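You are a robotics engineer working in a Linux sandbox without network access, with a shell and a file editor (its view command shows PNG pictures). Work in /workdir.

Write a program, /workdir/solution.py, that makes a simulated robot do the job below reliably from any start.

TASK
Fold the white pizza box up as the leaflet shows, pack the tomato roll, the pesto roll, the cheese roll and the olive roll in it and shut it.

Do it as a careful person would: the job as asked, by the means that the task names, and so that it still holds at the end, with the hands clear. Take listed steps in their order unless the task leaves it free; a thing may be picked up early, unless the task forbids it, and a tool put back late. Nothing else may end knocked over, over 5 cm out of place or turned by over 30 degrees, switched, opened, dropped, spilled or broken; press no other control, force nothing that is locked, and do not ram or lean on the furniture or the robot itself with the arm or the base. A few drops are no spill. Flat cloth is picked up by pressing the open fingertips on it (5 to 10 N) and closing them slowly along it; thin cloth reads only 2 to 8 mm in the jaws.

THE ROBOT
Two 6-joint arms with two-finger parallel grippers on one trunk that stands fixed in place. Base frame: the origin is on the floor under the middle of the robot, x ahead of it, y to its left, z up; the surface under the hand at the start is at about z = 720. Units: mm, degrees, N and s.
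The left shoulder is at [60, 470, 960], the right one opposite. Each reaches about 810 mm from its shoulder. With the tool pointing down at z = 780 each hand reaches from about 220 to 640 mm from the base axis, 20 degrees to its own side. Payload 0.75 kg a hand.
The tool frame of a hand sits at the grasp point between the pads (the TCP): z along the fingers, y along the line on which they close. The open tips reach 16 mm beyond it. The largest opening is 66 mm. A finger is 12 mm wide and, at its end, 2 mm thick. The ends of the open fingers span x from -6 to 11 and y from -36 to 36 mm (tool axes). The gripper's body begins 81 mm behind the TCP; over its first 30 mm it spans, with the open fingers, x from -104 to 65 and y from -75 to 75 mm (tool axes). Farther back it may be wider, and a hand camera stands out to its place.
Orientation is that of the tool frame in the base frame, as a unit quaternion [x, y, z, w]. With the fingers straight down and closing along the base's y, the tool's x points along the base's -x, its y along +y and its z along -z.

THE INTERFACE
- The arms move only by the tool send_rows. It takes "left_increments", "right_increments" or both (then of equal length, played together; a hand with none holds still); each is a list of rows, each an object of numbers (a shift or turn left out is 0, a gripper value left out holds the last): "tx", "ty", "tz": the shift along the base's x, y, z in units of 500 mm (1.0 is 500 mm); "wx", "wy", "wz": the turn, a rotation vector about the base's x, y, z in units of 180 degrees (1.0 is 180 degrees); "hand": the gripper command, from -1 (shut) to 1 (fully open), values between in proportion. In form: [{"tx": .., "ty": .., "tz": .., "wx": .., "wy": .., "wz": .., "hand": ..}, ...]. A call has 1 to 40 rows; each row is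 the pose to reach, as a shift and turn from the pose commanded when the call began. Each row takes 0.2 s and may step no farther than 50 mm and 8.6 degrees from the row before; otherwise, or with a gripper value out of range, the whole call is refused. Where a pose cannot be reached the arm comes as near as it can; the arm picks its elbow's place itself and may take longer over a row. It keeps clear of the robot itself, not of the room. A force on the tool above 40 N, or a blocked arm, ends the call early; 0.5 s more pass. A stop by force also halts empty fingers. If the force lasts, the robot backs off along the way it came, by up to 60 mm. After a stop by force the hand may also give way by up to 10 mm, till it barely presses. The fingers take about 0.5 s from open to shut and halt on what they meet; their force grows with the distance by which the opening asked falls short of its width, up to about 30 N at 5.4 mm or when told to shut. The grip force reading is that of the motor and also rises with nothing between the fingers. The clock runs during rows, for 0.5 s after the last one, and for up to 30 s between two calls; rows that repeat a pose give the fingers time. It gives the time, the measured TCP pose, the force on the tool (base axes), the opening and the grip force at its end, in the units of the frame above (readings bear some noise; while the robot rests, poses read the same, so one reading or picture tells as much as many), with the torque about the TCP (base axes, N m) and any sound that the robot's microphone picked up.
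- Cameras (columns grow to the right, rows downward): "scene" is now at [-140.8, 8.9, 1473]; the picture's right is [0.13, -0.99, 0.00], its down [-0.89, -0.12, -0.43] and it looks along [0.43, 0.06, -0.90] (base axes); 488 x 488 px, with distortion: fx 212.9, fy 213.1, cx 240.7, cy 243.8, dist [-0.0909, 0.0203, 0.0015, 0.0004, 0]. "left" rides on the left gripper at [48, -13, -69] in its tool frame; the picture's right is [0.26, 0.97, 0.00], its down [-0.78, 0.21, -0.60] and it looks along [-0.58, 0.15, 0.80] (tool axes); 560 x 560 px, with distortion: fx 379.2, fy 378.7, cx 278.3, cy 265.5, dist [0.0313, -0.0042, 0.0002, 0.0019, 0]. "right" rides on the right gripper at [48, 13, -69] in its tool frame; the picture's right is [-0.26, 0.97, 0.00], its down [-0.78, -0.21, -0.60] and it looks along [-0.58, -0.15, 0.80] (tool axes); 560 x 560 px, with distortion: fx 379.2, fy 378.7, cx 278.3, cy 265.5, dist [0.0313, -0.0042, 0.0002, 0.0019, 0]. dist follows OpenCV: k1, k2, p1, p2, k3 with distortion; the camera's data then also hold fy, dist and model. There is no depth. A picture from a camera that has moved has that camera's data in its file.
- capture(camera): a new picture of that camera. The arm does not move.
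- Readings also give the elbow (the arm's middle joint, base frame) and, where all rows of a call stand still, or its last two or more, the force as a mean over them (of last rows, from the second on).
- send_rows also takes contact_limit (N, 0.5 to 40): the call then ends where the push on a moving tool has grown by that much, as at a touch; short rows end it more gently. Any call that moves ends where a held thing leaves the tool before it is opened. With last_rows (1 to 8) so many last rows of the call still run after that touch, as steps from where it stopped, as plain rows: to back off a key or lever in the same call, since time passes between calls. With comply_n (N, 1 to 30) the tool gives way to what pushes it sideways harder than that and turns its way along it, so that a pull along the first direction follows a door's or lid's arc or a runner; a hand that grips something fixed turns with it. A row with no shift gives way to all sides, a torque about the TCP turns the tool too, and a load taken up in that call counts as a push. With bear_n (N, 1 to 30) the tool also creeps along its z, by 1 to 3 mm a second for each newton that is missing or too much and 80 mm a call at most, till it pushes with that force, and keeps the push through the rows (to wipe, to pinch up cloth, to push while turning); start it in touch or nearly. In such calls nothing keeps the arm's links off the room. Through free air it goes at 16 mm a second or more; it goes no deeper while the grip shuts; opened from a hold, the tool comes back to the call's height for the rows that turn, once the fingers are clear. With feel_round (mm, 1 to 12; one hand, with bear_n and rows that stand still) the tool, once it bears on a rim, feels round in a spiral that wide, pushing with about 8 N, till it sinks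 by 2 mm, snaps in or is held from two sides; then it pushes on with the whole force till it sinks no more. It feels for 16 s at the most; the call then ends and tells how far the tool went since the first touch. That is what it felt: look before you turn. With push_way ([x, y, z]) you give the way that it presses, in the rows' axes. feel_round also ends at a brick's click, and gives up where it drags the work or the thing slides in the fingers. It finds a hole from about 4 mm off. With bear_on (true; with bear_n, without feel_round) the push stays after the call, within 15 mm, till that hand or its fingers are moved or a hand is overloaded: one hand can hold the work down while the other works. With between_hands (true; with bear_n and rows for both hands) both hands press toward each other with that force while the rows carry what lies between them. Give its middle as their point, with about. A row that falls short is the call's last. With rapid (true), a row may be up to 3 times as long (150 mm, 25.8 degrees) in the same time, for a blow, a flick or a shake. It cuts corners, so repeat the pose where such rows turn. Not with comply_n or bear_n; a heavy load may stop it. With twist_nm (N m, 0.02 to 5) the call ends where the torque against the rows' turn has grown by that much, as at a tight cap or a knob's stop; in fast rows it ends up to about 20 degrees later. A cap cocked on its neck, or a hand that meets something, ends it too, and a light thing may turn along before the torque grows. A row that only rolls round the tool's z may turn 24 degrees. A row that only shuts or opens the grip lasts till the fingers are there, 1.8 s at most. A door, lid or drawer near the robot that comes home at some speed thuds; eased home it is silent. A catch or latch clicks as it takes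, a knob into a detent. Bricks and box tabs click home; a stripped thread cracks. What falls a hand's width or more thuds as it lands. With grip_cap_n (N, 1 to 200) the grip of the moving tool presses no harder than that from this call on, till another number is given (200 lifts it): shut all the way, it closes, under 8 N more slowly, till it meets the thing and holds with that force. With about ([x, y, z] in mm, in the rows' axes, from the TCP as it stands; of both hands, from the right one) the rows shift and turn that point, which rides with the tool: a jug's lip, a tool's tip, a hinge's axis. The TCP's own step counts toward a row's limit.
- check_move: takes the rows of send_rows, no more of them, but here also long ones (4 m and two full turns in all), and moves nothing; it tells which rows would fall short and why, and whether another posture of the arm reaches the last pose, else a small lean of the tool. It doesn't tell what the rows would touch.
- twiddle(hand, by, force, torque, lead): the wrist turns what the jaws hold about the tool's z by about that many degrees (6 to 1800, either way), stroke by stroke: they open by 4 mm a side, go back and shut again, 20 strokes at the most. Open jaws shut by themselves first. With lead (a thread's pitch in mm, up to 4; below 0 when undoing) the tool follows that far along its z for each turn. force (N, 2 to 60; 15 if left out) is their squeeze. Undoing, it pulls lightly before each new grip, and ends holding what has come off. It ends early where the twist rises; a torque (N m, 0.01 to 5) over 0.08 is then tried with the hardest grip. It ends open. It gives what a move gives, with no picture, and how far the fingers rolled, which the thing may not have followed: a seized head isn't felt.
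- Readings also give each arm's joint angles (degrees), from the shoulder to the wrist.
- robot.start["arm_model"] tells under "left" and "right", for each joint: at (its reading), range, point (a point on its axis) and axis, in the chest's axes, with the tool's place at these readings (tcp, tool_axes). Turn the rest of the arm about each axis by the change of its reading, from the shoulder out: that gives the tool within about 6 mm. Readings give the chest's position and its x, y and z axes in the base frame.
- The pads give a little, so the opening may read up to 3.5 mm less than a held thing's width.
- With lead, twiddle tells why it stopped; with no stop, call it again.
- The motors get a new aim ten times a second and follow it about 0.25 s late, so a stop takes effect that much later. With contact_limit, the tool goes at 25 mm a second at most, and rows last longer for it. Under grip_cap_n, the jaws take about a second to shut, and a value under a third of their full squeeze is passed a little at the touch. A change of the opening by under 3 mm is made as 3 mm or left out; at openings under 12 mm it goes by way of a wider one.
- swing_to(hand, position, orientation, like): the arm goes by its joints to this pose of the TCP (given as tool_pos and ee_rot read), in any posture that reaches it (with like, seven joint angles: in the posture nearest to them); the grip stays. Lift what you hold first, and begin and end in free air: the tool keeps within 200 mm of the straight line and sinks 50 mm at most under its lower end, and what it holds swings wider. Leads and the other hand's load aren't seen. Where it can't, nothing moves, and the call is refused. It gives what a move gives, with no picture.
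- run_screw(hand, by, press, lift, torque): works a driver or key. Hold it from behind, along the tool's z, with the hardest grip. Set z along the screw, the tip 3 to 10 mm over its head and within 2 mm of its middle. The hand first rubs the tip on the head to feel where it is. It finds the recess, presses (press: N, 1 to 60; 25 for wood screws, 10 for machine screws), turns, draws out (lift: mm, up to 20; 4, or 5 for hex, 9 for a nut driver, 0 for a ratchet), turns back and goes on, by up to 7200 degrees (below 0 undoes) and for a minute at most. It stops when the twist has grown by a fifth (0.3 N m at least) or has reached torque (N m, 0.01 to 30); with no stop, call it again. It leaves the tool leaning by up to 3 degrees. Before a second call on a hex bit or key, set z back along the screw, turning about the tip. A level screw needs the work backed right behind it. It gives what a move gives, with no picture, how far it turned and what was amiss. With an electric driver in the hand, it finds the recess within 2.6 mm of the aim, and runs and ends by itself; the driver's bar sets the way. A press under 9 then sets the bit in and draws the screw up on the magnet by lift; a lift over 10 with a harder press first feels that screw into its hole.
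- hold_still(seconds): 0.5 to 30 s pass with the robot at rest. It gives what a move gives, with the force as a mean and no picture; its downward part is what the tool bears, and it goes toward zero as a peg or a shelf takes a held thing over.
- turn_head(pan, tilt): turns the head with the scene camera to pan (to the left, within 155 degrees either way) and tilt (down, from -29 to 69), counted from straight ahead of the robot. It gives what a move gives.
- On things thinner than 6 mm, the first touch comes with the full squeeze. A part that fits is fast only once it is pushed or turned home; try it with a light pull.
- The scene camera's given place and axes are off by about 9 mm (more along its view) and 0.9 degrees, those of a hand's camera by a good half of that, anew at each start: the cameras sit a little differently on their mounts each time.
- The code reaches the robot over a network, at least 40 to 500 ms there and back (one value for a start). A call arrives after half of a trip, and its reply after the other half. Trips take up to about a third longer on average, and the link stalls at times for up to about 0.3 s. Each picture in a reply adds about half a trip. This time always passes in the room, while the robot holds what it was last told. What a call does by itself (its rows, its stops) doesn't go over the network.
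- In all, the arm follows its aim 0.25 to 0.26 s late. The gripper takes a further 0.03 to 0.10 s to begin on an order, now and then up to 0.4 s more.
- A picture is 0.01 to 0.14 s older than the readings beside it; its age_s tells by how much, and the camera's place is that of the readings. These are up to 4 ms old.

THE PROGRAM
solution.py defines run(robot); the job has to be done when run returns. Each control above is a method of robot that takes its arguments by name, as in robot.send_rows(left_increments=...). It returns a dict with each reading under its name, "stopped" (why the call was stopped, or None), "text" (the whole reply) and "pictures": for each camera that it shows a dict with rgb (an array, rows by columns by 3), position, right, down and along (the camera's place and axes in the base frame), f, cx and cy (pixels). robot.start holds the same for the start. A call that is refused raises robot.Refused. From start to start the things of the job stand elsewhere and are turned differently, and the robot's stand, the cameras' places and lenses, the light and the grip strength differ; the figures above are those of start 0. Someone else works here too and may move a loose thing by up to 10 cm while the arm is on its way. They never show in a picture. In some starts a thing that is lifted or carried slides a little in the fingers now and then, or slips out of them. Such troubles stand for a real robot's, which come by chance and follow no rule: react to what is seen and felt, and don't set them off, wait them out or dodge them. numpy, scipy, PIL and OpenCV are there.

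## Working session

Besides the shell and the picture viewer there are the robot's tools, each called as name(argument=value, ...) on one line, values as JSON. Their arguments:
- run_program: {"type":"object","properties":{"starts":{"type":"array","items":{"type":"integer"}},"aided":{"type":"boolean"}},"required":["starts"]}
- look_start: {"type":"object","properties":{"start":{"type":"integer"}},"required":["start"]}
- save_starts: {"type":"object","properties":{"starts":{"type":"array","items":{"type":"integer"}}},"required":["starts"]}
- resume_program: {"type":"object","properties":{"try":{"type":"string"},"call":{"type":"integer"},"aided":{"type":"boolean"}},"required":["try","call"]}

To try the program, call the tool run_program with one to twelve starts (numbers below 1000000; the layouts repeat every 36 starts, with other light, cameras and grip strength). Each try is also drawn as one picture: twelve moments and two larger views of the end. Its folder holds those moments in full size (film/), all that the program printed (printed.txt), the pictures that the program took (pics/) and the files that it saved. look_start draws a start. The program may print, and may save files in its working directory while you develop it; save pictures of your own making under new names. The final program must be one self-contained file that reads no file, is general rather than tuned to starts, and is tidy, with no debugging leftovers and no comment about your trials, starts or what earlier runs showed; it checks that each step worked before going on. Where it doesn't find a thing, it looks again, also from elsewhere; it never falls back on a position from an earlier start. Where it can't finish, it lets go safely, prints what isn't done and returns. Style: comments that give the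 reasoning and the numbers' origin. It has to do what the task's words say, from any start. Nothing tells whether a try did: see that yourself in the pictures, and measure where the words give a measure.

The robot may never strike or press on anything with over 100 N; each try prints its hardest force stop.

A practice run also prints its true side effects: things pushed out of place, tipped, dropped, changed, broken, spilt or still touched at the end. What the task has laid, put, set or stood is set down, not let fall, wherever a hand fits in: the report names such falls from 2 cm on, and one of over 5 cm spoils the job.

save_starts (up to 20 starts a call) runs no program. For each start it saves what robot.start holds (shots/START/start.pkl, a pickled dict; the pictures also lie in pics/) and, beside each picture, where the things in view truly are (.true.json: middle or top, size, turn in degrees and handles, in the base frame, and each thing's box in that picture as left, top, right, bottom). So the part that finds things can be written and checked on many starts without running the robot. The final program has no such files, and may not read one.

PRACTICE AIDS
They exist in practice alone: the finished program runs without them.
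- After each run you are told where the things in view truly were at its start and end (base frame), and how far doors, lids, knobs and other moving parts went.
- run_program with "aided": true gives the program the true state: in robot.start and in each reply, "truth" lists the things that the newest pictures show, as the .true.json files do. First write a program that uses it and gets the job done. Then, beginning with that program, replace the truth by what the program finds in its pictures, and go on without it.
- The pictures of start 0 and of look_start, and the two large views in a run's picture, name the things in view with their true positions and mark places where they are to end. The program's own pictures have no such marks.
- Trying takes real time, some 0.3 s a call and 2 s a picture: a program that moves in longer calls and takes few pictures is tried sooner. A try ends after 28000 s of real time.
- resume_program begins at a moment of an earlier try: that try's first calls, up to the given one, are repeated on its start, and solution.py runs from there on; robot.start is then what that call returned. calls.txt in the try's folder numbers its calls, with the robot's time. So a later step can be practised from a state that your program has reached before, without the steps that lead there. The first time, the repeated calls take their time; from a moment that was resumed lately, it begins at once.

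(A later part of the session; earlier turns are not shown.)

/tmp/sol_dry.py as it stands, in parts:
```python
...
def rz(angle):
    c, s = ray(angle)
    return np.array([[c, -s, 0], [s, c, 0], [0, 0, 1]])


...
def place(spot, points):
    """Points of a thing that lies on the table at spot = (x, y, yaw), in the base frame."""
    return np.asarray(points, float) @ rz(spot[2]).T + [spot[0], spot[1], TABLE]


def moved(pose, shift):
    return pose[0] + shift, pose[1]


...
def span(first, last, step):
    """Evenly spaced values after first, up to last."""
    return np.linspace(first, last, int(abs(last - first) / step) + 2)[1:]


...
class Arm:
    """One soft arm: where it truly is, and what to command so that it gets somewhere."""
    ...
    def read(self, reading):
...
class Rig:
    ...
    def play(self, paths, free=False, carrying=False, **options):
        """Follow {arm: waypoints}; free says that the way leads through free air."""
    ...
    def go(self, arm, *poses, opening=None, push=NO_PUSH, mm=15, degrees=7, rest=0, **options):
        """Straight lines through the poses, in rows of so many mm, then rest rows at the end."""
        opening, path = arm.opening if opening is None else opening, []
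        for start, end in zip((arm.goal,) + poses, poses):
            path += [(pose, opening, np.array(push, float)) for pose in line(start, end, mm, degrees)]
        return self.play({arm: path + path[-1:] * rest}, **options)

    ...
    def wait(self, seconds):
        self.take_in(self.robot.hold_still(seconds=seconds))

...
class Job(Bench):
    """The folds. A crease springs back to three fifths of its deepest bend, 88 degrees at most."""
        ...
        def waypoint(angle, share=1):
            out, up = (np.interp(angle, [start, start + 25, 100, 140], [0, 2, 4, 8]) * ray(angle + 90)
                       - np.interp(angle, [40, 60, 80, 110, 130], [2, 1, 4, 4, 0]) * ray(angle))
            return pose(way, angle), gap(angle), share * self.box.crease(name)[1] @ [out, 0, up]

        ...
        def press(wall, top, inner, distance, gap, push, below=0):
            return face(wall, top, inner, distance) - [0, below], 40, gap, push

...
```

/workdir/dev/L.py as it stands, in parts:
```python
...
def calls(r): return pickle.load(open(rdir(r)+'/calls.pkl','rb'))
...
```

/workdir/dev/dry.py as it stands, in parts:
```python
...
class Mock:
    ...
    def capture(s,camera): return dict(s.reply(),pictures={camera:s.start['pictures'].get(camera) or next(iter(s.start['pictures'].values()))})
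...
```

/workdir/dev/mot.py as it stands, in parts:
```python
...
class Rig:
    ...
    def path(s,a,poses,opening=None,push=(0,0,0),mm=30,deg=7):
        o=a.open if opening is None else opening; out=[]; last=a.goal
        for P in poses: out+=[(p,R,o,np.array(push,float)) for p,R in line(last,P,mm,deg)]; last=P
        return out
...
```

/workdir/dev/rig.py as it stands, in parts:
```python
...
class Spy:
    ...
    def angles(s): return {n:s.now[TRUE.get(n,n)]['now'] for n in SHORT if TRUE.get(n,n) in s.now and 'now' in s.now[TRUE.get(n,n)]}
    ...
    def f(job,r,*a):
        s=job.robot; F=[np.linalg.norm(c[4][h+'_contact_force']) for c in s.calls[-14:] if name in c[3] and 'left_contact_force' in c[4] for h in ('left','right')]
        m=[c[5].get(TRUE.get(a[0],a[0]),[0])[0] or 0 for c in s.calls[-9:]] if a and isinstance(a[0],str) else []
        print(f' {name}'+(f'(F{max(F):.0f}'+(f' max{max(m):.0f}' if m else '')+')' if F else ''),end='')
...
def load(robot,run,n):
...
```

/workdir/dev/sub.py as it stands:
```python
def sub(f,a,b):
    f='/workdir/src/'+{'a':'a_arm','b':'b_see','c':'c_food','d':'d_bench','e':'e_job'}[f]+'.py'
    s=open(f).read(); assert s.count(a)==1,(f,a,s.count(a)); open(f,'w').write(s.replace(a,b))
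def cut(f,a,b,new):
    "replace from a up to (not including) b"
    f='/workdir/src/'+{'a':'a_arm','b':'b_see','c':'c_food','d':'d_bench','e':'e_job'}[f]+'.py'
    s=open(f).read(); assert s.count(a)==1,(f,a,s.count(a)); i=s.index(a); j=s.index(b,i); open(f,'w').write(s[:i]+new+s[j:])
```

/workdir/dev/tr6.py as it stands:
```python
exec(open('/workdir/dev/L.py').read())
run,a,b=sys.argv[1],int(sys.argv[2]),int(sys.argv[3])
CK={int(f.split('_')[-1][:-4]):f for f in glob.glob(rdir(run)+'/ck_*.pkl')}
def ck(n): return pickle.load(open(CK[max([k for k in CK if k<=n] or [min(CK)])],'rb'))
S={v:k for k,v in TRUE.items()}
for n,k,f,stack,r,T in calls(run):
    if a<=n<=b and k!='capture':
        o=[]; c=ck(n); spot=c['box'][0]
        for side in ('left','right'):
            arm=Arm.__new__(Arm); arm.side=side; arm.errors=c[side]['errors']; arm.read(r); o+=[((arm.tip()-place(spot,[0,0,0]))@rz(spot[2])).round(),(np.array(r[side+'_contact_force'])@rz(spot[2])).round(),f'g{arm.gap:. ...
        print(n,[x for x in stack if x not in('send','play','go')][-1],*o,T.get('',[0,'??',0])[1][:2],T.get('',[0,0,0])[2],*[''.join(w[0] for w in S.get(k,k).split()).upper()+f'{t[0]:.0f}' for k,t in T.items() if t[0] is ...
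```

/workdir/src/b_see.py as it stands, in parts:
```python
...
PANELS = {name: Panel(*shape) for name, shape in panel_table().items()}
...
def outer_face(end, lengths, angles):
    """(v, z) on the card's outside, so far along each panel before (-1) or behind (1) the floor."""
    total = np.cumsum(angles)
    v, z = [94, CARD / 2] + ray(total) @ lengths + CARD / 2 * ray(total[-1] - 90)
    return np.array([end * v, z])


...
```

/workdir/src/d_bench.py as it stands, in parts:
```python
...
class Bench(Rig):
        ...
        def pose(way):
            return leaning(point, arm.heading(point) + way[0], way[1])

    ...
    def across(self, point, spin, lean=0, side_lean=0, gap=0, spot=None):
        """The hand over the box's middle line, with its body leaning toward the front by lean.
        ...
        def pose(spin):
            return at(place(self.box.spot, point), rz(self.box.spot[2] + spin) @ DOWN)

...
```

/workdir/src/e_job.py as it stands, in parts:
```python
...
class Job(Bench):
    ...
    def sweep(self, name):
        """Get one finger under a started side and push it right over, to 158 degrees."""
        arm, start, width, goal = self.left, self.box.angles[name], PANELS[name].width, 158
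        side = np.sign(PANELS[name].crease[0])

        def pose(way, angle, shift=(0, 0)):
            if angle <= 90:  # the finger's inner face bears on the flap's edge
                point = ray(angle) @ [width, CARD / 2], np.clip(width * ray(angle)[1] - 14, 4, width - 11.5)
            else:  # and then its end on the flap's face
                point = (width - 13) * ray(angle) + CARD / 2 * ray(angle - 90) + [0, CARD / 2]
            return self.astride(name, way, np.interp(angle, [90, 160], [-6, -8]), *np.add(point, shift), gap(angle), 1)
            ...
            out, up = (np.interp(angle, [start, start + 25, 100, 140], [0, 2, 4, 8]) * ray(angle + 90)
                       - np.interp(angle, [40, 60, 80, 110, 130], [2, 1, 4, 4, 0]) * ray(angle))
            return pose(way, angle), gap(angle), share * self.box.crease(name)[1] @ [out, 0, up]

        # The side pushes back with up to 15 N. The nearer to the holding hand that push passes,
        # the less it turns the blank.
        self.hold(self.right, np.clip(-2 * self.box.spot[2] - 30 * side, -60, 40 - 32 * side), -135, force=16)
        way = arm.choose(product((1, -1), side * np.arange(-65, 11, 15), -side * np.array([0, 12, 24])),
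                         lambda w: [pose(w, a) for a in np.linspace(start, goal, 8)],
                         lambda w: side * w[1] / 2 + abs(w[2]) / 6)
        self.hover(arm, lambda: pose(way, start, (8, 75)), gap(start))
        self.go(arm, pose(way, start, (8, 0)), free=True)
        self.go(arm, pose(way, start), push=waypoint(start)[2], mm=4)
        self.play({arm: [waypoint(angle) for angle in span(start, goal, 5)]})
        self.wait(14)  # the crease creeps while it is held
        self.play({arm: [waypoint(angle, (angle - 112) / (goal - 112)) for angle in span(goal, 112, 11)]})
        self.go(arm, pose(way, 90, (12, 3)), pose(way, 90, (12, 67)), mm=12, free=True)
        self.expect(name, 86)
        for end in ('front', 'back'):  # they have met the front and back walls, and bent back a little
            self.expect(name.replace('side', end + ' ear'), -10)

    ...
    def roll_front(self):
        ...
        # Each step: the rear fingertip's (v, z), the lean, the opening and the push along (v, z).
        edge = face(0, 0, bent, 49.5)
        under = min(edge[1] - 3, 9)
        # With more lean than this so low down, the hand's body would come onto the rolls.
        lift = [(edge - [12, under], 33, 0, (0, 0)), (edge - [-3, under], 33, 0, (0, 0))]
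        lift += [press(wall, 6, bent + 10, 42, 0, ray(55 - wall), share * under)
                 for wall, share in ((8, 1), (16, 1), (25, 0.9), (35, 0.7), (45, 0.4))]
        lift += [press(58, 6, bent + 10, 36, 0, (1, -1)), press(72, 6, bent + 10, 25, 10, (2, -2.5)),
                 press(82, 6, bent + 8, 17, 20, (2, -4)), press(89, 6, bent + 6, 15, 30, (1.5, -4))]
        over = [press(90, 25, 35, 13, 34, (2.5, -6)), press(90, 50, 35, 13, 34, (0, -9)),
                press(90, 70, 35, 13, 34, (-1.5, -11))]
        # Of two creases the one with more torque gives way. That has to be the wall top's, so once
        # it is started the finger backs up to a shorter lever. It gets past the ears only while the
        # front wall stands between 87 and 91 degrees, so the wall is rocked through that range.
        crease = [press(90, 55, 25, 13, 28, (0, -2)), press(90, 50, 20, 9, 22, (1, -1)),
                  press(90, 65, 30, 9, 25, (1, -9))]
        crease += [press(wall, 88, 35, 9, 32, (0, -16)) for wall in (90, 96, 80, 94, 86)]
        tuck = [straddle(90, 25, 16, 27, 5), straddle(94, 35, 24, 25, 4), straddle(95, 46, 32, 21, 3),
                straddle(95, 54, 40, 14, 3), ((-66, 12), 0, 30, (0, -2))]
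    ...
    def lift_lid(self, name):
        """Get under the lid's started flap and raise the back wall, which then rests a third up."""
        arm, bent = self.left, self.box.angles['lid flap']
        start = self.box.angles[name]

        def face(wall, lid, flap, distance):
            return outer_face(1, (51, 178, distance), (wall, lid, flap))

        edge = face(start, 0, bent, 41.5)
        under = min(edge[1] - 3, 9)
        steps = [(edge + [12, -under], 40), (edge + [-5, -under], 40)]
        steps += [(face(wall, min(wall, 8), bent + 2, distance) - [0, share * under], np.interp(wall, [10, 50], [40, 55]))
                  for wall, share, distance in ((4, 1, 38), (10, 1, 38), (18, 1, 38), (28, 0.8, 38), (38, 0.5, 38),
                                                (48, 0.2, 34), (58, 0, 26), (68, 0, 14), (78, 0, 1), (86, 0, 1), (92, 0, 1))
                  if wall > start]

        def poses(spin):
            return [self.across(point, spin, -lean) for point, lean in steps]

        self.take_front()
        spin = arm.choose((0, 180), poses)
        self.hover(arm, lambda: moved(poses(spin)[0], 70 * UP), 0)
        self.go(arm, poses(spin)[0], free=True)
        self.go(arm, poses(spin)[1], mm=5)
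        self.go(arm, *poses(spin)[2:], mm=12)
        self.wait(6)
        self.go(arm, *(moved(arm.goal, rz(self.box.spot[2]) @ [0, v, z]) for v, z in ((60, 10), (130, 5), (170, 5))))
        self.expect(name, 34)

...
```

View /workdir/v/a.png

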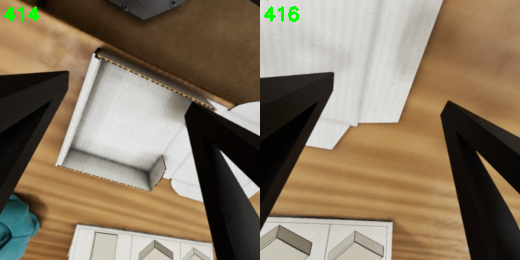

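```bash
cd /workdir && cat > solution.py <<'E'
def run(robot):
    for cam in ('scene','left','right'):
        r=robot.capture(camera=cam); t=r['truth']; t=t['things'] if isinstance(t,dict) else t
        print(cam,[(x['name'][16:],x.get('now'),x['centre']) for x in t if 'lid' in x['name'] and 'wing' not in x['name'] or 'back wall' in x['name']])
E
python3 dev/tr6.py 111:127 300 320 'front wall' 'wall top' 'inner wall' 'left side' 'right side' 'left front ear' | cut -c1-220 | sed 's/\[[^]]*\] \[[^]]*\] g66//'; echo;  python3 dev/tr6.py 111:129 356 374 'front wall' 'wall top' 'inner wall' 'left side' 'right side' 'left front ear' | cut -c1-220| sed 's/\[[^]]*\] \[[^]]*\] g66//'; echo; python3 dev/tr6.py 111:142 339 350 'front wall' 'wall top' 'inner wall' 'left side' 'right side' 'left front ear' | cut -c1-220| sed 's/\[[^]]*\] \[[^]]*\] g66//'
```

```text
300 roll_front  [  -1. -140.   46.] [ 12.   8. -10.] g0 [408.0, 74.0] 0.0 IW14 WT0 FW-0 NFE87 NS82 FS86 
301 travel  [  -3. -213.   62.] [12.  7. -8.] g0 [408.0, 74.0] 0.0 IW14 WT0 NS82 FS86 FW-0 
303 roll_front  [  -8. -212.    1.] [-9. -6.  7.] g0 [408.0, 74.0] 0.0 IW14 WT0 FW-0 NS82 FS86 
304 trace  [  -8. -103.   57.] [ -9. -12.   6.] g30 [408.0, 74.0] 0.0 WT5 IW20 FW87 NFE89 NS82 FS86 
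305 trace  [ -8. -85.  49.] [-11. -10.  24.] g35 [408.0, 75.0] 0.0 WT18 FW102 IW28 NFE144 NS71 FS73 
306 trace  [ -15. -109.   10.] [ -7. -11.   7.] g30 [408.0, 75.0] 0.0 FW77 WT5 IW16 NFE91 NS68 FS71 
307 trace  [ -14. -106.    9.] [12.  9.  1.] g30 [408.0, 75.0] 0.0 FW84 WT5 IW16 NFE91 NS68 FS71 
308 trace  [ -0. -92.  25.] [ 8. 10.  3.] g31 [413.0, 82.0] 2.0 FW109 WT5 IW16 NFE148 NS61 FS61 
309 trace  [  0. -92.  25.] [7. 8. 2.] g27 [413.0, 82.0] 2.0 FW106 WT5 IW16 NFE138 NS61 FS61 
310 trace  [ -14. -104.    9.] [11. 12.  0.] g30 [407.0, 77.0] -2.0 FW85 WT5 IW16 NFE91 NS66 FS71 
311 trace  [ -14. -106.   10.] [13. 10.  3.] g31 [407.0, 77.0] -2.0 FW81 WT5 IW16 NFE91 NS66 FS71 
312 trace  [ -3. -95.  21.] [9. 8. 3.] g32 [411.0, 81.0] 0.0 FW108 WT5 IW16 NFE147 NS62 FS62 
313 trace  [ -3. -94.  22.] [9. 9. 4.] g29 [411.0, 81.0] 0.0 FW105 WT5 IW16 NFE135 NS62 FS62 
314 trace  [ -10. -102.   15.] [ 5.  3. 10.] g32 [408.0, 77.0] -2.0 FW91 WT5 IW16 NFE94 NS66 FS71 
315 trace  [ -11. -107.   15.] [8. 2. 9.] g32 [408.0, 77.0] -2.0 FW80 WT5 IW16 NFE91 NS66 FS71 
316 trace  [ -4. -95.  21.] [8. 7. 3.] g32 [411.0, 80.0] -1.0 FW109 WT5 IW16 NFE148 NS62 FS62 
317 trace  [ -4. -94.  22.] [8. 8. 3.] g28 [412.0, 80.0] -1.0 FW106 WT5 IW16 NFE138 NS62 FS62 
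318 roll_front  [ -3. -89.  24.] [10. 14.  3.] g26 [412.0, 81.0] -1.0 FW115 WT5 IW16 NFE152 NS53 FS53 
319 roll_front  [ -3. -89.  25.] [ 8. 12.  3.] g22 [412.0, 81.0] -1.0 FW112 WT5 IW16 NFE144 NS54 FS54 
320 roll_front  [ -2. -84.  24.] [-15. -21.  21.] g18 [412.0, 81.0] -1.0 FW118 WT5 IW16 NFE156 NS51 FS51 

356 travel  [   3. -211.   65.] [13.  8. -8.] g0 [414.0, 74.0] 0.0 IW19 WT0 NS79 FS86 FW-0 
358 roll_front  [   0. -210.    5.] [-9. -7.  7.] g0 [414.0, 74.0] 0.0 IW19 WT0 FW-0 NS79 FS86 
359 trace  [  0. -99.  61.] [-10. -11.   9.] g30 [415.0, 74.0] 0.0 WT6 IW28 FW89 NFE90 NS79 FS86 
360 trace  [  1. -87.  49.] [-17. -22.  29.] g34 [415.0, 75.0] 0.0 WT38 FW93 IW40 NFE103 NS80 FS84 
361 trace  [ -2. -93.  34.] [-8. -4. 16.] g34 [413.0, 73.0] 0.0 WT44 FW88 IW98 NFE89 NS85 FS85 
362 trace  [ -5. -91.  28.] [16. 22.  6.] g35 [412.0, 71.0] -1.0 FW89 WT44 IW104 NFE89 NS86 FS86 
363 trace  [ -2. -84.  31.] [6. 4. 2.] g31 [413.0, 72.0] -1.0 WT37 FW89 IW96 NFE91 NS84 FS86 
364 trace  [  3. -82.   7.] [3. 6. 2.] g30 [413.0, 72.0] 0.0 IW110 FW89 WT42 NFE90 NS86 FS86 
365 trace  [  2. -82.   9.] [12. 16. -7.] g30 [413.0, 72.0] 0.0 IW110 FW89 WT42 NFE90 NS86 FS86 
366 roll_front  [  3. -83.   8.] [11. 14. -2.] g30 [413.0, 73.0] 0.0 IW116 FW89 WT37 NFE90 NS87 FS87 
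367 roll_front  [  1. -83.   8.] [10. 14.  1.] g26 [412.0, 73.0] 0.0 IW121 FW90 WT37 NFE90 NS87 FS87 
368 roll_front  [  3. -83.   9.] [ -7. -13.  -6.] g26 [413.0, 73.0] 0.0 IW120 FW90 WT37 NFE90 NS87 FS87 
369 roll_front  [  4. -84.   8.] [ 3.  5. -0.] g21 [414.0, 74.0] 0.0 IW122 FW90 WT42 NFE90 NS87 FS87 
370 roll_front  [  3. -85.   8.] [-12. -19.   6.] g18 [414.0, 74.0] 0.0 FW90 IW123 WT44 NFE90 NS87 FS87 
371 roll_front  [  1. -88.   6.] [ 5.  6. -1.] g14 [414.0, 74.0] 0.0 FW90 IW120 WT54 NFE90 NS88 FS88 
372 roll_front  [  1. -88.   7.] [-0.  0. -8.] g14 [414.0, 74.0] 0.0 FW90 IW120 WT53 NFE90 NS88 FS88 
373 roll_front  [  2. -90.   7.] [ 9. 16. -1.] g8 [414.0, 74.0] 0.0 FW90 IW122 WT58 NFE90 NS88 FS88 
374 grip  [  2. -90.   7.] [ 8. 13. -1.] g9 [414.0, 74.0] 0.0 FW90 IW120 WT59 NFE90 NS88 FS88 

339 travel  [   3. -210.   62.] [11.  8. -9.] g0 [413.0, 81.0] 0.0 IW17 WT0 NS84 FS86 FW-0 NFE88 
341 roll_front  [  -1. -210.    1.] [-8. -8.  7.] g0 [413.0, 81.0] 0.0 IW17 WT0 FW-0 NS84 FS86 NFE88 
342 trace  [  -1. -100.   61.] [-10. -13.   8.] g30 [413.0, 81.0] 0.0 WT6 IW24 FW89 NFE90 NS84 FS86 
343 trace  [ -1. -86.  45.] [-12. -17.  22.] g34 [413.0, 81.0] 0.0 WT56 FW91 IW37 NFE99 NS84 FS85 
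344 trace  [ -7. -92.  30.] [-9. -5. 14.] g34 [410.0, 78.0] -1.0 WT91 FW88 IW52 NFE90 NS89 FS89 
345 trace  [ -8. -92.  25.] [16. 22.  3.] g35 [409.0, 77.0] -1.0 FW88 WT96 IW52 NFE90 NS90 FS90 
346 trace  [ -2. -82.  28.] [11. 12.  2.] g32 [411.0, 79.0] 0.0 WT92 FW88 IW41 NFE89 NS89 FS90 
347 trace  [ -3. -81.   8.] [-12. -19.   8.] g30 [411.0, 79.0] 0.0 IW59 FW89 WT97 NFE90 NS90 FS90 
348 roll_front  [ -3. -83.   8.] [-1. -4. -1.] g27 [411.0, 79.0] 0.0 IW71 FW89 WT90 NFE90 NS89 FS90 
349 roll_front  [ -2. -84.   7.] [ -9. -17.  10.] g23 [412.0, 79.0] 0.0 IW75 FW89 WT88 NFE90 NS89 FS90 
350 roll_front  [ -1. -84.   7.] [12. 22. -8.] g22 [412.0, 80.0] 0.0 IW79 FW89 WT86 NFE90 NS89 FS90 
```

resume_program(try="110_start1034", call=396, aided=true)

```text
start 1034: the program ran to its end; ended at 819 s after 3 calls; force stops 3, the hardest at 45 N; side effects: roll board was pushed out of place; pizza box front is still touched; pizza box inner is still touched; pizza box flap is still touched; picture: runs/112_start1034/film.png
truly, at the start (base frame, mm): white pizza box middle [510.0, 374.0, 721.0], turned 34.0 degrees; tomato roll middle [505.0, -56.0, 742.0], turned -108.0 degrees; white pizza box inside top [509.0, 375.0, 723.0], turned 34.0 degrees; pesto roll middle [532.0, 29.0, 742.0], turned -28.0 degrees; cheese roll middle [413.0, -27.0, 742.0], turned 52.0 degrees; olive roll middle [441.0, 59.0, 742.0], turned 132.0 degrees; white pizza box left side middle [406.0, 305.0, 721.0], turned to 0.0 degrees (shut 90.0, open 0.0); white pizza box left back ear middle [340.0, 404.0, 721.0], turned to 0.0 degrees (shut 90.0, open 0.0); serving board middle [473.0, 1.0, 726.0], turned -108.0 degrees; white pizza box left front ear middle [472.0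, 205.0, 721.0], turned to -0.0 degrees (shut 90.0, open 0.0); white pizza box back wall middle [444.0, 474.0, 721.0], turned to -0.0 degrees (shut 90.0, open 0.0); white pizza box front wall middle [576.0, 274.0, 721.0], turned to -0.0 degrees (shut 90.0, open 0.0); white pizza box left lid wing middle [283.0, 509.0, 721.0], turned to 0.0 degrees (shut 90.0, open 0.0); white pizza box wall top middle [592.0, 250.0, 721.0], turned to -0.0 degrees (shut 90.0, open 0.0); white pizza box lid middle [380.0, 569.0, 721.0], turned to 0.0 degrees (shut 90.0, open 0.0); white pizza box inner wall middle [608.0, 226.0, 721.0], turned to -0.0 degrees (shut 90.0, open 0.0)
truly, at the end (base frame, mm): white pizza box middle [423.0, 37.0, 722.0], turned -1.0 degrees; tomato roll middle [431.0, -345.0, 742.0], turned -107.0 degrees; white pizza box inside top [423.0, 39.0, 723.0], turned -1.0 degrees; pesto roll middle [457.0, -259.0, 742.0], turned -27.0 degrees; cheese roll middle [339.0, -318.0, 742.0], turned 53.0 degrees; olive roll middle [365.0, -231.0, 742.0], turned 133.0 degrees; white pizza box wall top middle [422.0, -54.0, 773.0], turned to 89.2 degrees (shut 90.0, open 0.0); white pizza box inner wall middle [422.0, -50.0, 748.0], turned to 91.3 degrees (shut 90.0, open 0.0); white pizza box front wall middle [422.0, -57.0, 747.0], turned to 89.5 degrees (shut 90.0, open 0.0); white pizza box lid flap middle [424.0, 90.0, 967.0], turned to 16.2 degrees (shut 90.0, open 0.0); white pizza box lid middle [424.0, 116.0, 860.0], turned to 11.7 degrees (shut 90.0, open 0.0); white pizza box right side middle [522.0, 36.0, 747.0], turned to 89.6 degrees (shut 90.0, open 0.0); white pizza box left side middle [324.0, 38.0, 747.0], turned to 89.2 degrees (shut 90.0, open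 0.0); white pizza box left lid wing middle [309.0, 116.0, 864.0], turned to 0.2 degrees (shut 90.0, open 0.0); white pizza box back wall middle [424.0, 132.0, 748.0], turned to 88.8 degrees (shut 90.0, open 0.0); serving board middle [398.0, -289.0, 726.0], turned -107.0 degrees
truly, parts that move: white pizza box left side turns from 90 (shut) to 0 (open) degrees: 0 at the start, 0 to 140.7 on the way, 89.2 at the end; white pizza box left back ear turns from 90 (shut) to 0 (open) degrees: 0 at the start, -9.9 to 157.4 on the way, 87.3 at the end; white pizza box left front ear turns from 90 (shut) to 0 (open) degrees: -0 at the start, -9.7 to 154.3 on the way, 89.6 at the end; white pizza box back wall turns from 90 (shut) to 0 (open) degrees: -0 at the start, -0.6 to 88.8 on the way, 88.8 at the end; white pizza box front wall turns from 90 (shut) to 0 (open) degrees: -0 at the start, -2 to 91.5 on the way, 89.5 at the end; white pizza box left lid wing turns from 90 (shut) to 0 (open) degrees: 0 at the start, 0 to 0.2 on the way, 0.2 at the end; white pizza box wall top turns from 90 (shut) to 0 (open) degrees: -0 at the start, -0.2 to 96.7 on the way, 89.2 at the end; white pizza box lid turns from 90 (shut) to 0 (open) degrees: 0 at the start, 0 to 13.9 on the way, 11.7 at the end
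scene [('lid flap', 16.2, [424.0, 90.0, 967.0]), ('lid', 11.8, [424.0, 116.0, 860.0])]
left [('lid flap', 16.2, [424.0, 90.0, 967.0]), ('lid', 11.7, [424.0, 116.0, 860.0]), ('back wall', 88.8, [424.0, 132.0, 748.0])]
right [('lid flap', 16.2, [424.0, 90.0, 967.0]), ('lid', 11.7, [424.0, 116.0, 860.0]), ('back wall', 88.8, [424.0, 132.0, 748.0])]
```

```bash
cd /workdir && cat > dev/rolltab.py <<'E'
exec(open('/workdir/dev/L.py').read())
for d in sorted(glob.glob('/workdir/runs/*')):
    r=os.path.basename(d)
    if int(r[:3])<int(sys.argv[1]) or not os.path.exists(d+'/calls.pkl'): continue
    C=pickle.load(open(d+'/calls.pkl','rb'))
    I=[i for i,c in enumerate(C) if 'roll_front' in c[3] and 'trace' in c[3]]
    if len(I)<3: continue
    CK={int(f.split('_')[-1][:-4]):f for f in glob.glob(d+'/ck_*.pkl')}
    n=C[I[0]][0]; after=[k for k in CK if k>n]; before=[k for k in CK if k<n]
    if not before: continue
    c=pickle.load(open(CK[max(before)],'rb')); lev=pickle.load(open(CK[min(after)],'rb')).get('level',np.nan) if after else np.nan
    def ang(i,*names): return ' '.join(f'{C[i][5].get(k,[np.nan])[0]:3.0f}' for k in names)
    def tip(i):
        arm=Arm.__new__(Arm); arm.side='right'; arm.errors=c['right']['errors']; arm.read(C[i][4]); spot=c['box'][0]
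        t=[((arm.tip(s)-place(spot,[0,0,0]))@rz(spot[2])) for s in (1,-1)]; return '%4.0f %3.0f'%tuple(max(t,key=lambda p:p[1])[1:]-[0,0 if np.isnan(lev) else lev])
    W=('front wall','wall top','inner wall'); 
    print(r[:3],r[9:].ljust(4),f'lev{lev:4.1f}',ang(I[0]-1,'left side','right side','inner wall'),'|',*[x for i in I[:3] for x in (tip(i),ang(i,*W),'|')],f"F{C[I[1]][4]['right_contact_force'][2]:.0f}")
E
python3 dev/rolltab.py 100; python3 dev/tr6.py 111:129 216 222 'left side' 'left front ear' | cut -c1-200; python3 dev/tr6.py 111:142 199 204 'left side' 'left front ear' | cut -c1-200; python3 dev/tr6.py 111:127 106 110 'right side' 'right front ear' | cut -c1-200
```

```text
101 45   lev-2.2  86  86  19 |  -92  73  90   8  30 |  -82  45  89  87  40 |  -85  43  89  98  42 | F11
102 45   lev-2.1  86  86  19 | -100  71  88   6  28 |  -86  54  91  67  39 |  -89  50  85  79  41 | F19
103 72   lev-1.1  82  86  17 |  -92  71  88   6  25 |  -78  58  93  54  30 |  -83  44  88  94  47 | F25
103 77   lev 2.1  83  85  16 |  -89  71  90   6  24 |  -74  57  92  54  35 |  -81  39  88  97  47 | F24
103 78   lev 1.6  82  86  19 |  -95  71  89   6  28 |  -81  58  92  46  41 |  -88  41  88  89  54 | F23
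103 80   lev 1.2  83  86  17 |  -83  71  86   6  25 |  -67  56  91  56  38 |  -74  45  88  97  42 | F19
103 82   lev 1.2  90  86  18 |  -89  71  88   6  27 |  -77  46  88  92  35 |  -81  42  88  88  54 | F12
103 86   lev-1.4  84  86  14 | -102  69  88   5  19 |  -86  57  93  61  22 |  -91  44  88  97  44 | F27
104 78   lev 2.9  83  86  17 |  -88  71  90   6  26 |  -74  56  91  55  39 |  -80  41  88  90  53 | F22
104 80   lev 1.0  84  86  14 |  -94  68  89   5  20 |  -78  57  92  58  28 |  -83  44  88  97  42 | F26
104 83   lev 1.5  87  86  13 |  -91  70  90   5  20 |  -75  55  91  66  29 |  -81  41  88  97  45 | F22
104 85   lev 4.0  83  86  18 |  -84  72  90   8  28 |  -71  56  91  54  44 |  -78  38  88  96  49 | F23
104 87   lev 1.7  83  86  16 |  -90  71  90   6  24 |  -75  56  91  59  36 |  -82  42  88  94  49 | F21
104 88   lev-1.5  86  86  15 |  -93  70  90   5  21 |  -77  56  91  63  31 |  -83  42  88  97  44 | F24
104 92   lev 1.5  82  86  17 |  -88  72  90   6  26 |  -74  56  91  55  39 |  -81  41  88  94  49 | F20
104 93   lev-0.9  87  85  17 |  -89  72  89   6  25 |  -78  47  88  90  35 |  -82  42  88  97  44 | F14
106 100  lev-0.7  84  85  18 |  -91  71  88   6  26 |  -76  57  91  56  38 |  -84  44  88  89  54 | F24
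106 102  lev 3.4  84  86  17 |  -90  71  88   6  26 |  -75  56  91  56  38 |  -82  42  88  97  45 | F20
106 103  lev 3.9  84  86  12 |  -92  70  88   5  18 |  -76  57  92  59  28 |  -83  42  88  97  43 | F25
106 104  lev 1.3  82  86  17 |  -89  72  89   6  26 |  -75  58  92  47  42 |  -82  42  88  97  45 | F23
106 105  lev 5.0  84  85  16 |  -92  69  85   4  21 |  -74  62 104   6  18 |  -95  24  76   2  18 | F28
106 107  lev 0.2  84  86  17 |  -93  70  87   5  24 |  -77  57  92  56  32 |  -83  44  88  97  44 | F24
106 89   lev 2.4  83  85  17 |  -90  71  89   6  25 |  -75  57  92  53  37 |  -82  43  88  89  54 | F22
106 90   lev 1.8  83  86  19 |  -89  71  90   6  28 |  -75  57  91  52  41 |  -82  40  88  89  55 | F23
106 94   lev-1.3  83  86  18 |  -89  71  90   6  27 |  -75  57  91  52  41 |  -81  40  88  90  55 | F24
106 95   lev 2.5  82  86  14 |  -91  70  89   5  21 |  -75  56  91  62  32 |  -82  42  88  97  44 | F19
106 97   lev 0.8  84  86  15 |  -90  70  90   5  21 |  -76  56  91  62  32 |  -81  43  88  97  44 | F24
106 99   lev 2.8  83  85  18 |  -90  70  89   6  27 |  -76  57  92  50  39 |  -83  41  88  89  54 | F25
108 95   lev 2.5  84  89  59 |  -62  67  82  49  54 |  -75  50  73  51  70 |  -80  50  74  48  74 | F11
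109 105  lev-1.4  84  85  16 |  -90  72  90   6  24 |  -76  57  91  57  36 |  -82  42  88  90  52 | F23
111 1034 lev 2.1  82  86  18 |  -87  71  90   6  26 |  -74  57  92  48  43 |  -80  39  88  91  53 | F24
111 109  lev-2.2  84  85  18 |  -89  74  89   6  28 |  -76  55  91  59  40 |  -83  42  88  90  54 | F20
111 113  lev-1.6  84  86  20 |  -91  72  87   6  30 |  -77  57  91  53  41 |  -84  43  88  89  54 | F22
111 120  lev-0.8  83  86  17 |  -91  70  88   6  25 |  -77  58  93  56  30 |  -83  44  88  97  44 | F24
111 127  lev nan  82  86  14 |  -92  66  87   5  20 |  -72  60 102  18  28 |  -97  19  77   5  16 | F24
111 129  lev-0.7  79  86  19 |  -88  71  89   6  28 |  -74  61  93  38  40 |  -80  46  88  44  98 | F29
111 137  lev-3.0  84  85  19 |  -93  71  86   6  28 |  -77  58  92  55  33 |  -82  45  88  90  52 | F26
111 142  lev-0.8  84  86  17 |  -88  71  89   6  24 |  -73  56  91  56  37 |  -79  42  88  91  52 | F22
216 sweep [-130.  -65.    6.] [-7.  6.  9.] g56 [  40. -142.    4.] [-3. -4. 19.] g66 [442.0, 226.0] -3.0 NS14 NFE0 
217 sweep [-120.  -65.    6.] [-9.  6.  8.] g56 [  40. -142.    4.] [-4. -4. 19.] g66 [442.0, 226.0] -3.0 NS14 NFE0 
218 sweep [-50. -69.  27.] [ 4. -1.  1.] g43 [  44. -146.    5.] [-5. -9.  1.] g66 [451.0, 222.0] -4.0 NS137 NFE-6 
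219 sweep [-51. -69.  27.] [ 4. -4. -1.] g43 [  44. -145.    5.] [ -8. -15.  22.] g66 [451.0, 222.0] -4.0 NS136 NFE-4 
220 wait [-51. -69.  27.] [ 4. -2. -1.] g43 [  44. -145.    5.] [ -8. -15.  23.] g66 [451.0, 222.0] -4.0 NS136 NFE-3 
221 sweep [-71. -65.  35.] [  9.  -6. -12.] g40 [  44. -146.    5.] [ -6. -16.  23.] g66 [451.0, 222.0] -4.0 NS94 NFE-1 
222 sweep [-95. -64. 103.] [ -1.   0. -10.] g40 [  44. -146.    5.] [ -6. -15.  23.] g66 [451.0, 222.0] -4.0 NS79 NFE-1 
199 sweep [-131.  -49.    6.] [-5.  6.  6.] g56 [  26. -139.    5.] [-5. -8. 19.] g66 [424.0, 229.0] 1.0 NS15 NFE0 
200 sweep [-120.  -52.    8.] [-9. 10.  5.] g56 [  26. -139.    5.] [-5. -8. 19.] g66 [424.0, 229.0] 1.0 NS15 NFE0 
201 sweep [-49. -52.  28.] [ 0. -1.  4.] g41 [  27. -141.    5.] [ -8. -10.   5.] g66 [428.0, 228.0] 0.0 NS142 NFE-11 
202 sweep [-49. -53.  28.] [ 0. -2.  3.] g41 [  27. -140.    4.] [-13. -18.  27.] g66 [428.0, 228.0] 0.0 NS142 NFE-12 
203 wait [-49. -53.  28.] [ 0. -1.  4.] g41 [  27. -140.    4.] [ -6. -11.  25.] g66 [428.0, 228.0] 0.0 NS142 NFE-12 
204 sweep [-67. -51.  38.] [  9. -11.  -9.] g41 [  27. -140.    4.] [ -7. -12.  26.] g66 [428.0, 228.0] 0.0 NS107 NFE-1 
106 sweep [130. -68.   8.] [-20.   9.   6.] g56 [ -26. -141.    4.] [10. 19. 14.] g66 [409.0, 228.0] -1.0 FFE0 FS11 
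107 sweep [120. -68.   7.] [ 25. -10.  -9.] g56 [ -26. -141.    4.] [10. 18. 14.] g66 [409.0, 228.0] -1.0 FFE0 FS12 
108 sweep [ 50. -64.  28.] [13. -1. 18.] g41 [ -27. -142.    4.] [ 8. 16. 15.] g66 [404.0, 229.0] 0.0 FFE-8 FS141 
109 wait [ 47. -64.  25.] [11. -1. 17.] g41 [ -27. -142.    4.] [ 8. 15. 17.] g66 [404.0, 229.0] 0.0 FFE-28 FS148 
110 sweep [ 68. -66.  40.] [-16.   8.   4.] g41 [ -27. -142.    4.] [ 7. 15. 16.] g66 [404.0, 229.0] 0.0 FFE-12 FS105 
```

```bash
cd /workdir && for a in "127 294 300" "142 332 338"; do set -- $a; python3 dev/tr6.py 111:$1 $2 $3 'front wall' | cut -c1-220 | sed 's/\[[^]]*\] \[[^]]*\] g66//'; done; cat > solution.py <<'E'
import cv2,numpy as np
def run(robot):
    ims=[robot.capture(camera=c)['pictures'][c]['rgb'][...,::-1] for c in ('left','right')]
    cv2.imwrite('both.png',np.hstack(ims))
E
```

```text
294 travel  [   9. -106.   73.] [14. 11. -8.] g0 [408.0, 74.0] 0.0 FW0 
296 land  [   6. -107.   29.] [ 1. -1.  4.] g0 [408.0, 74.0] 0.0 FW0 
297 touch_down  [  -1. -111.   12.] [3. 1. 4.] g0 [408.0, 74.0] 0.0 FW0 
298 touch_down  [  -4. -114.    3.] [4. 2. 5.] g0 [408.0, 74.0] 0.0 FW-0 
299 touch_down  [  -4. -114.    2.] [-6. -6. 11.] g0 [408.0, 74.0] 0.0 FW-0 
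300 roll_front  [  -1. -140.   46.] [ 12.   8. -10.] g0 [408.0, 74.0] 0.0 FW-0 
332 travel  [   9. -105.   75.] [15. 13. -7.] g0 [413.0, 81.0] 0.0 FW0 
334 land  [   9. -104.   29.] [-11. -10.   7.] g0 [413.0, 81.0] 0.0 FW0 
335 touch_down  [   4. -109.   11.] [3. 5. 4.] g0 [413.0, 81.0] 0.0 FW0 
336 touch_down  [   2. -112.    3.] [4. 3. 6.] g0 [413.0, 81.0] 0.0 FW-0 
337 touch_down  [   2. -112.    3.] [-6. -6. 11.] g0 [413.0, 81.0] 0.0 FW-0 
338 roll_front  [   3. -137.   46.] [11. 11. -9.] g0 [413.0, 81.0] 0.0 FW-0 
```

resume_program(try="111_start127", call=304)

```text
start 127: the program ran to its end; ended at 626 s after 2 calls; force stops 3, the hardest at 40 N; side effects: roll board was pushed out of place; pizza box is still touched; pizza box inner is still touched; picture: runs/113_start127/film.png
truly, at the start (base frame, mm): white pizza box middle [538.0, 346.0, 721.0], turned 5.0 degrees; tomato roll middle [553.0, -86.0, 742.0], turned -78.0 degrees; white pizza box inside top [538.0, 348.0, 723.0], turned 5.0 degrees; pesto roll middle [535.0, 2.0, 742.0], turned 2.0 degrees; cheese roll middle [459.0, -105.0, 742.0], turned 82.0 degrees; olive roll middle [441.0, -17.0, 742.0], turned 162.0 degrees; white pizza box left side middle [414.0, 336.0, 721.0], turned to 0.0 degrees (shut 90.0, open 0.0); white pizza box left front ear middle [424.0, 216.0, 721.0], turned to -0.0 degrees (shut 90.0, open 0.0); white pizza box front wall middle [548.0, 226.0, 721.0], turned to -0.0 degrees (shut 90.0, open 0.0); white pizza box wall top middle [550.0, 198.0, 721.0], turned to -0.0 degrees (shut 90.0, open 0.0); white pizza box left back ear middle [405.0, 455.0, 721.0], turned to 0.0 degrees (shut 90.0, open 0.0); white pizza box back wall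 middle [529.0, 465.0, 721.0], turned to -0.0 degrees (shut 90.0, open 0.0); white pizza box inner wall middle [553.0, 169.0, 721.0], turned to -0.0 degrees (shut 90.0, open 0.0); white pizza box right side middle [663.0, 356.0, 721.0], turned to 0.0 degrees (shut 90.0, open 0.0); white pizza box right front ear middle [672.0, 236.0, 721.0], turned to -0.0 degrees (shut 90.0, open 0.0); white pizza box right back ear middle [653.0, 475.0, 721.0], turned to 0.0 degrees (shut 90.0, open 0.0)
truly, at the end (base frame, mm): white pizza box middle [408.0, 74.0, 721.0], turned 0.0 degrees; tomato roll middle [484.0, -310.0, 742.0], turned -80.0 degrees; white pizza box inside top [408.0, 76.0, 723.0], turned 0.0 degrees; pesto roll middle [469.0, -222.0, 742.0], turned -1.0 degrees; cheese roll middle [390.0, -326.0, 742.0], turned 80.0 degrees; olive roll middle [375.0, -238.0, 742.0], turned 159.0 degrees; white pizza box wall top middle [408.0, -22.0, 776.0], turned to 4.6 degrees (shut 90.0, open 0.0); white pizza box inner wall middle [408.0, -12.0, 803.0], turned to 19.7 degrees (shut 90.0, open 0.0); white pizza box front wall middle [408.0, -21.0, 747.0], turned to 87.5 degrees (shut 90.0, open 0.0); white pizza box back wall middle [408.0, 194.0, 721.0], turned to 0.0 degrees (shut 90.0, open 0.0); white pizza box left back ear middle [334.0, 167.0, 751.0], turned to 87.3 degrees (shut 90.0, open 0.0); white pizza box right back ear middle [481.0, 166.0, 749.0], turned to 87.9 degrees (shut 90.0, open 0.0); white pizza box right front ear middle [479.0, -17.0, 749.0], turned to 89.3 degrees (shut 90.0, open 0.0); white pizza box left side middle [305.0, 75.0, 747.0], turned to 81.7 degrees (shut 90.0, open 0.0); white pizza box right side middle [509.0, 74.0, 747.0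], turned to 85.6 degrees (shut 90.0, open 0.0); white pizza box lid middle [409.0, 309.0, 721.0], turned to -0.0 degrees (shut 90.0, open 0.0)
truly, parts that move: white pizza box left side turns from 90 (shut) to 0 (open) degrees: 0 at the start, 0 to 140.8 on the way, 81.7 at the end; white pizza box left front ear turns from 90 (shut) to 0 (open) degrees: -0 at the start, -8.6 to 154.2 on the way, 89.1 at the end; white pizza box front wall turns from 90 (shut) to 0 (open) degrees: -0 at the start, -1.9 to 87.5 on the way, 87.5 at the end; white pizza box wall top turns from 90 (shut) to 0 (open) degrees: -0 at the start, -0.2 to 8.2 on the way, 4.6 at the end; white pizza box left back ear turns from 90 (shut) to 0 (open) degrees: 0 at the start, -8.3 to 155.6 on the way, 87.3 at the end; white pizza box back wall turns from 90 (shut) to 0 (open) degrees: -0 at the start, -0.5 to 0.3 on the way, 0 at the end; white pizza box inner wall turns from 90 (shut) to 0 (open) degrees: -0 at the start, -0.1 to 35.4 on the way, 19.7 at the end; white pizza box right side turns from 90 (shut) to 0 (open) degrees: 0 at the start, 0 to 147.9 on the way, 85.6 at the end
```

```bash
cd /workdir && python3 - <<'E'
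exec(open('/workdir/dev/sub.py').read())
sub('e','''        self.play({arm: [waypoint(angle) for angle in span(start, goal, 5)]})
        self.wait(14)  # the crease creeps while it is held
        self.play({arm: [waypoint(angle, (angle - 112) / (goal - 112)) for angle in span(goal, 112, 11)]})
''','''        aim = 138
        reply = self.play({arm: [waypoint(angle) for angle in span(start, aim, 5)]})
        # The crease creeps while it is held. The hand follows it, short of the robot's stop at 40 N.
        for _ in range(8):
            force = 42 if reply['stopped'] else np.linalg.norm(reply['left_contact_force'])
            aim = min(goal, aim + min(7, 0.6 * (34 - force)))
            reply = self.play({arm: [waypoint(aim)] * 9})
        self.play({arm: [waypoint(angle, (angle - 112) / (aim - 112)) for angle in span(aim, 112, 11)]})
''')
sub('e','''        self.go(arm, *(moved(arm.goal, rz(self.box.spot[2]) @ [0, v, z]) for v, z in ((60, 10), (130, 5), (170, 5))))
''','''        # The lid sinks back with the fingers, which end 40 mm beyond the arc of its flap's edge.
        self.go(arm, *(self.across(point, spin, -55) for point in ((125, 238), (195, 232), (285, 240))))
''')
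E
python3 - <<'E'
exec(open('/workdir/dev/L.py').read())
print(outer_face(1,(51,178,1),(92,8,20)), np.hypot(285-94,240))
E
dev/mk start_inner_wall 111_start129 207
```

```text
[ 62.1 229.4] 306.72626232522055
```

resume_program(try="111_start129", call=207, aided=true)

```text
start 129: the program ran to its end; ended at 797 s after 173 calls; force stops 0; side effects: roll board was pushed out of place; picture: runs/114_start129/film.png
truly, at the start (base frame, mm): white pizza box middle [533.0, 305.0, 721.0], turned -2.0 degrees; tomato roll middle [514.0, 36.0, 742.0], turned 7.0 degrees; white pizza box inside top [533.0, 307.0, 723.0], turned -2.0 degrees; pesto roll middle [425.0, 25.0, 742.0], turned 87.0 degrees; cheese roll middle [525.0, -59.0, 742.0], turned 167.0 degrees; olive roll middle [436.0, -70.0, 742.0], turned -113.0 degrees; serving board middle [475.0, -17.0, 726.0], turned 7.0 degrees; white pizza box left side middle [409.0, 309.0, 721.0], turned to 0.0 degrees (shut 90.0, open 0.0); white pizza box left front ear middle [405.0, 189.0, 721.0], turned to -0.0 degrees (shut 90.0, open 0.0); white pizza box inner wall middle [528.0, 128.0, 721.0], turned to -0.0 degrees (shut 90.0, open 0.0); white pizza box left back ear middle [412.0, 428.0, 721.0], turned to 0.0 degrees (shut 90.0, open 0.0); white pizza box wall top middle [529.0, 157.0, 721.0], turned to -0.0 degrees (shut 90.0, open 0.0); white pizza box front wall middle [530.0, 185.0, 721.0], turned to -0.0 degrees (shut 90.0, open 0.0); white pizza box back wall middle [537.0, 425.0, 721.0], turned to -0.0 degrees (shut 90.0, open 0.0); white pizza box left lid wing middle [426.0, 546.0, 721.0], turned to 0.0 degrees (shut 90.0, open 0.0); white pizza box right side middle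 [658.0, 302.0, 721.0], turned to 0.0 degrees (shut 90.0, open 0.0)
truly, at the end (base frame, mm): white pizza box middle [417.0, 262.0, 722.0], turned 0.0 degrees; tomato roll middle [475.0, -214.0, 742.0], turned 8.0 degrees; white pizza box inside top [417.0, 264.0, 723.0], turned 0.0 degrees; pesto roll middle [386.0, -227.0, 742.0], turned 88.0 degrees; cheese roll middle [488.0, -309.0, 742.0], turned 168.0 degrees; olive roll middle [399.0, -322.0, 742.0], turned -112.0 degrees; white pizza box left back ear middle [345.0, 354.0, 749.0], turned to 88.1 degrees (shut 90.0, open 0.0); white pizza box left lid wing middle [303.0, 500.0, 722.0], turned to 0.0 degrees (shut 90.0, open 0.0); white pizza box lid middle [417.0, 496.0, 721.0], turned to 0.0 degrees (shut 90.0, open 0.0); white pizza box back wall middle [417.0, 382.0, 721.0], turned to 0.0 degrees (shut 90.0, open 0.0); white pizza box right back ear middle [490.0, 354.0, 749.0], turned to 87.8 degrees (shut 90.0, open 0.0); white pizza box lid flap middle [417.0, 606.0, 722.0], turned to 0.0 degrees (shut 90.0, open 0.0); white pizza box left side middle [317.0, 262.0, 747.0], turned to 86.5 degrees (shut 90.0, open 0.0); white pizza box right lid wing middle [532.0, 500.0, 722.0], turned to 0.1 degrees (shut 90.0, open 0.0); serving board middle [437.0, -268.0, 726.0], turned 8.0 degrees; white pizza box right side middle [518.0, 262.0, 747.0], turned to 85.3 degrees (shut 90.0, open 0.0)
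truly, parts that move: white pizza box left side turns from 90 (shut) to 0 (open) degrees: 0 at the start, 0 to 156.2 on the way, 86.5 at the end; white pizza box left front ear turns from 90 (shut) to 0 (open) degrees: -0 at the start, -58.7 to 153.9 on the way, 87.5 at the end; white pizza box inner wall turns from 90 (shut) to 0 (open) degrees: -0 at the start, -0.1 to 42.6 on the way, 19.4 at the end; white pizza box left back ear turns from 90 (shut) to 0 (open) degrees: 0 at the start, -59.1 to 155.4 on the way, 88.1 at the end; white pizza box wall top turns from 90 (shut) to 0 (open) degrees: -0 at the start, -0.2 to 8.7 on the way, 0.2 at the end; white pizza box front wall turns from 90 (shut) to 0 (open) degrees: -0 at the start, -1.8 to 0.2 on the way, -0 at the end; white pizza box back wall turns from 90 (shut) to 0 (open) degrees: -0 at the start, -0.6 to 0.4 on the way, 0 at the end; white pizza box left lid wing turns from 90 (shut) to 0 (open) degrees: 0 at the start, 0 to 0 on the way, 0 at the end
 209lookl [-6  2  0]; carry_by_side(F28) 220lookl [-7  2  0]; 230lookl [-7  1  0]; sweep(F29 max156) 246lookl [ 1 -5  0] NS86/93 NFE-12/-31 NBE-7/-31;
== raise_sides ck248 t502 
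 carry_by_side(F24) 258lookl [-7  2 -1]; bend(F18 max154) 276lookl [-8  3  0] NFE87/88; bend(F19 max155) 287lookl [-7  3  0] NBE89/88; bend(F19 max149) 306lookl [-6  3  0] FFE88/88; bend(F21 max155) 318lookl [-7  4  0] FBE89/88;
== turn_in_ears ck320 t683 
 nip(F34 max3) 336lookl [-6  2  0] IW2/3; nip(F34 max32) 352lookl [-6  2 -1] IW10/13; carry_by_side(F20) 362lookl [-7  4  0]; nip(F34 max43) 378lookl [-4  2  0] IW18/19;
== start_inner_wall ck378 t790 
END [417.0, 262.0] y0 FS85 FBE88 NS86 NBE88
```

```bash
cd /workdir && python3 dev/tr6.py 114:129 233 246 'left side' 'left front ear' | cut -c1-200 | sed 's/\[[^]]*\] \[[^]]*\] g66//'; python3 - <<'E'
exec(open('/workdir/dev/L.py').read())
for r,k in (('114:129','left side'),('111:127','right side'),('111:127','left side')):
    o=[];last=None
    for c in calls(r):
        a=c[5].get(k,[None])[0]
        if a and 60<a<100 and c[1]=='capture' and (last is None or abs(a-last)>.3): o.append(f"{c[4]['clock']:.0f}s:{a}"); last=a
    print(r,k,*o[:10])
E
```

```text
233 sweep [-120.  -66.    8.] [-11.   9.   7.] g56  [432.0, 228.0] 0.0 NFE0 NS13 
234 sweep [-52. -65.  29.] [-16.   8.  10.] g41  [436.0, 227.0] -1.0 NFE-1 NS136 
235 sweep [-50. -65.  27.] [-16.   9.  15.] g41  [436.0, 227.0] -1.0 NFE-10 NS141 
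236 sweep [-48. -65.  25.] [-14.   9.  18.] g41  [436.0, 227.0] -1.0 NFE-21 NS146 
237 sweep [-47. -65.  23.] [-16.   9.  21.] g41  [436.0, 227.0] -1.0 NFE-29 NS149 
238 sweep [-46. -65.  22.] [-17.  13.  20.] g41  [436.0, 227.0] -1.0 NFE-38 NS151 
239 sweep [-46. -65.  21.] [-14.   9.  19.] g41  [436.0, 227.0] -1.0 NFE-48 NS154 
240 sweep [-45. -65.  20.] [-13.   8.  16.] g40  [436.0, 227.0] -1.0 NFE-54 NS155 
241 sweep [-45. -65.  20.] [-12.   8.  15.] g40  [436.0, 227.0] -1.0 NFE-57 NS156 
242 sweep [-45. -65.  20.] [-11.   8.  14.] g40  [436.0, 227.0] -1.0 NFE-59 NS156 
243 sweep [-67. -65.  40.] [ 10.  -9. -10.] g40  [436.0, 227.0] -1.0 NFE-31 NS106 
244 sweep [-93. -66. 106.] [ -1.   1. -10.] g40  [436.0, 227.0] -1.0 NFE-31 NS93 
245 travel  [  35. -142.    4.] [ 1.  1. 21.] g66 [436.0, 227.0] -1.0 NFE-31 NS93 Traceback (most recent call last):
  File "<stdin>", line 6, in <module>
KeyError: 'clock'
```

```bash
cd /workdir && python3 - <<'E'
exec(open('/workdir/dev/sub.py').read())
sub('e','''push it right over, to 158 degrees."""
        arm, start, width, goal = self.left, self.box.angles[name], PANELS[name].width, 158''','''push it right over, to 150 degrees."""
        arm, start, width, goal = self.left, self.box.angles[name], PANELS[name].width, 150''')
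sub('e','''for a in np.linspace(start, goal, 8)],
                         lambda w: side''','''for a in np.linspace(start, goal + 8, 8)],
                         lambda w: side''')
sub('e','''            aim = min(goal, aim + min(7, 0.6 * (34 - force)))
''','''            short = (arm.pose()[0] - pose(way, goal)[0])[2]  # a millimetre makes 1.8 degrees
            aim = min(goal + 10, aim + min(7, 0.6 * (34 - force), 1.5 * short))
''')
sub('e','''' ear'), -10)''','''' ear'), -14)''')
sub('e','''press(82, 6, bent + 8, 17, 20, (2, -4)), press(89, 6, bent + 6, 15, 30, (1.5, -4))]
        over = [press(90, 25, 35, 13, 34, (2.5, -6)), press(90, 50, 35, 13, 34, (0, -9)),
                press(90, 70, 35, 13, 34, (-1.5, -11))]''','''press(82, 6, bent + 8, 20, 20, (2, -4)), press(89, 6, bent + 6, 19, 30, (1.5, -4))]
        over = [press(90, 25, 35, 17, 36, (2.5, -6)), press(90, 50, 38, 17, 38, (0, -9)),
                press(90, 68, 40, 17, 38, (-1.5, -10))]''')
E
cat > dev/xl.py <<'E'
LEV=-3
Job.level=property(lambda s:s.__dict__.get('level',0)+LEV,lambda s,v:s.__dict__.__setitem__('level',v))
E
X=xl dev/mk lock_front 111_start127 285
```

```text
(no output)
```

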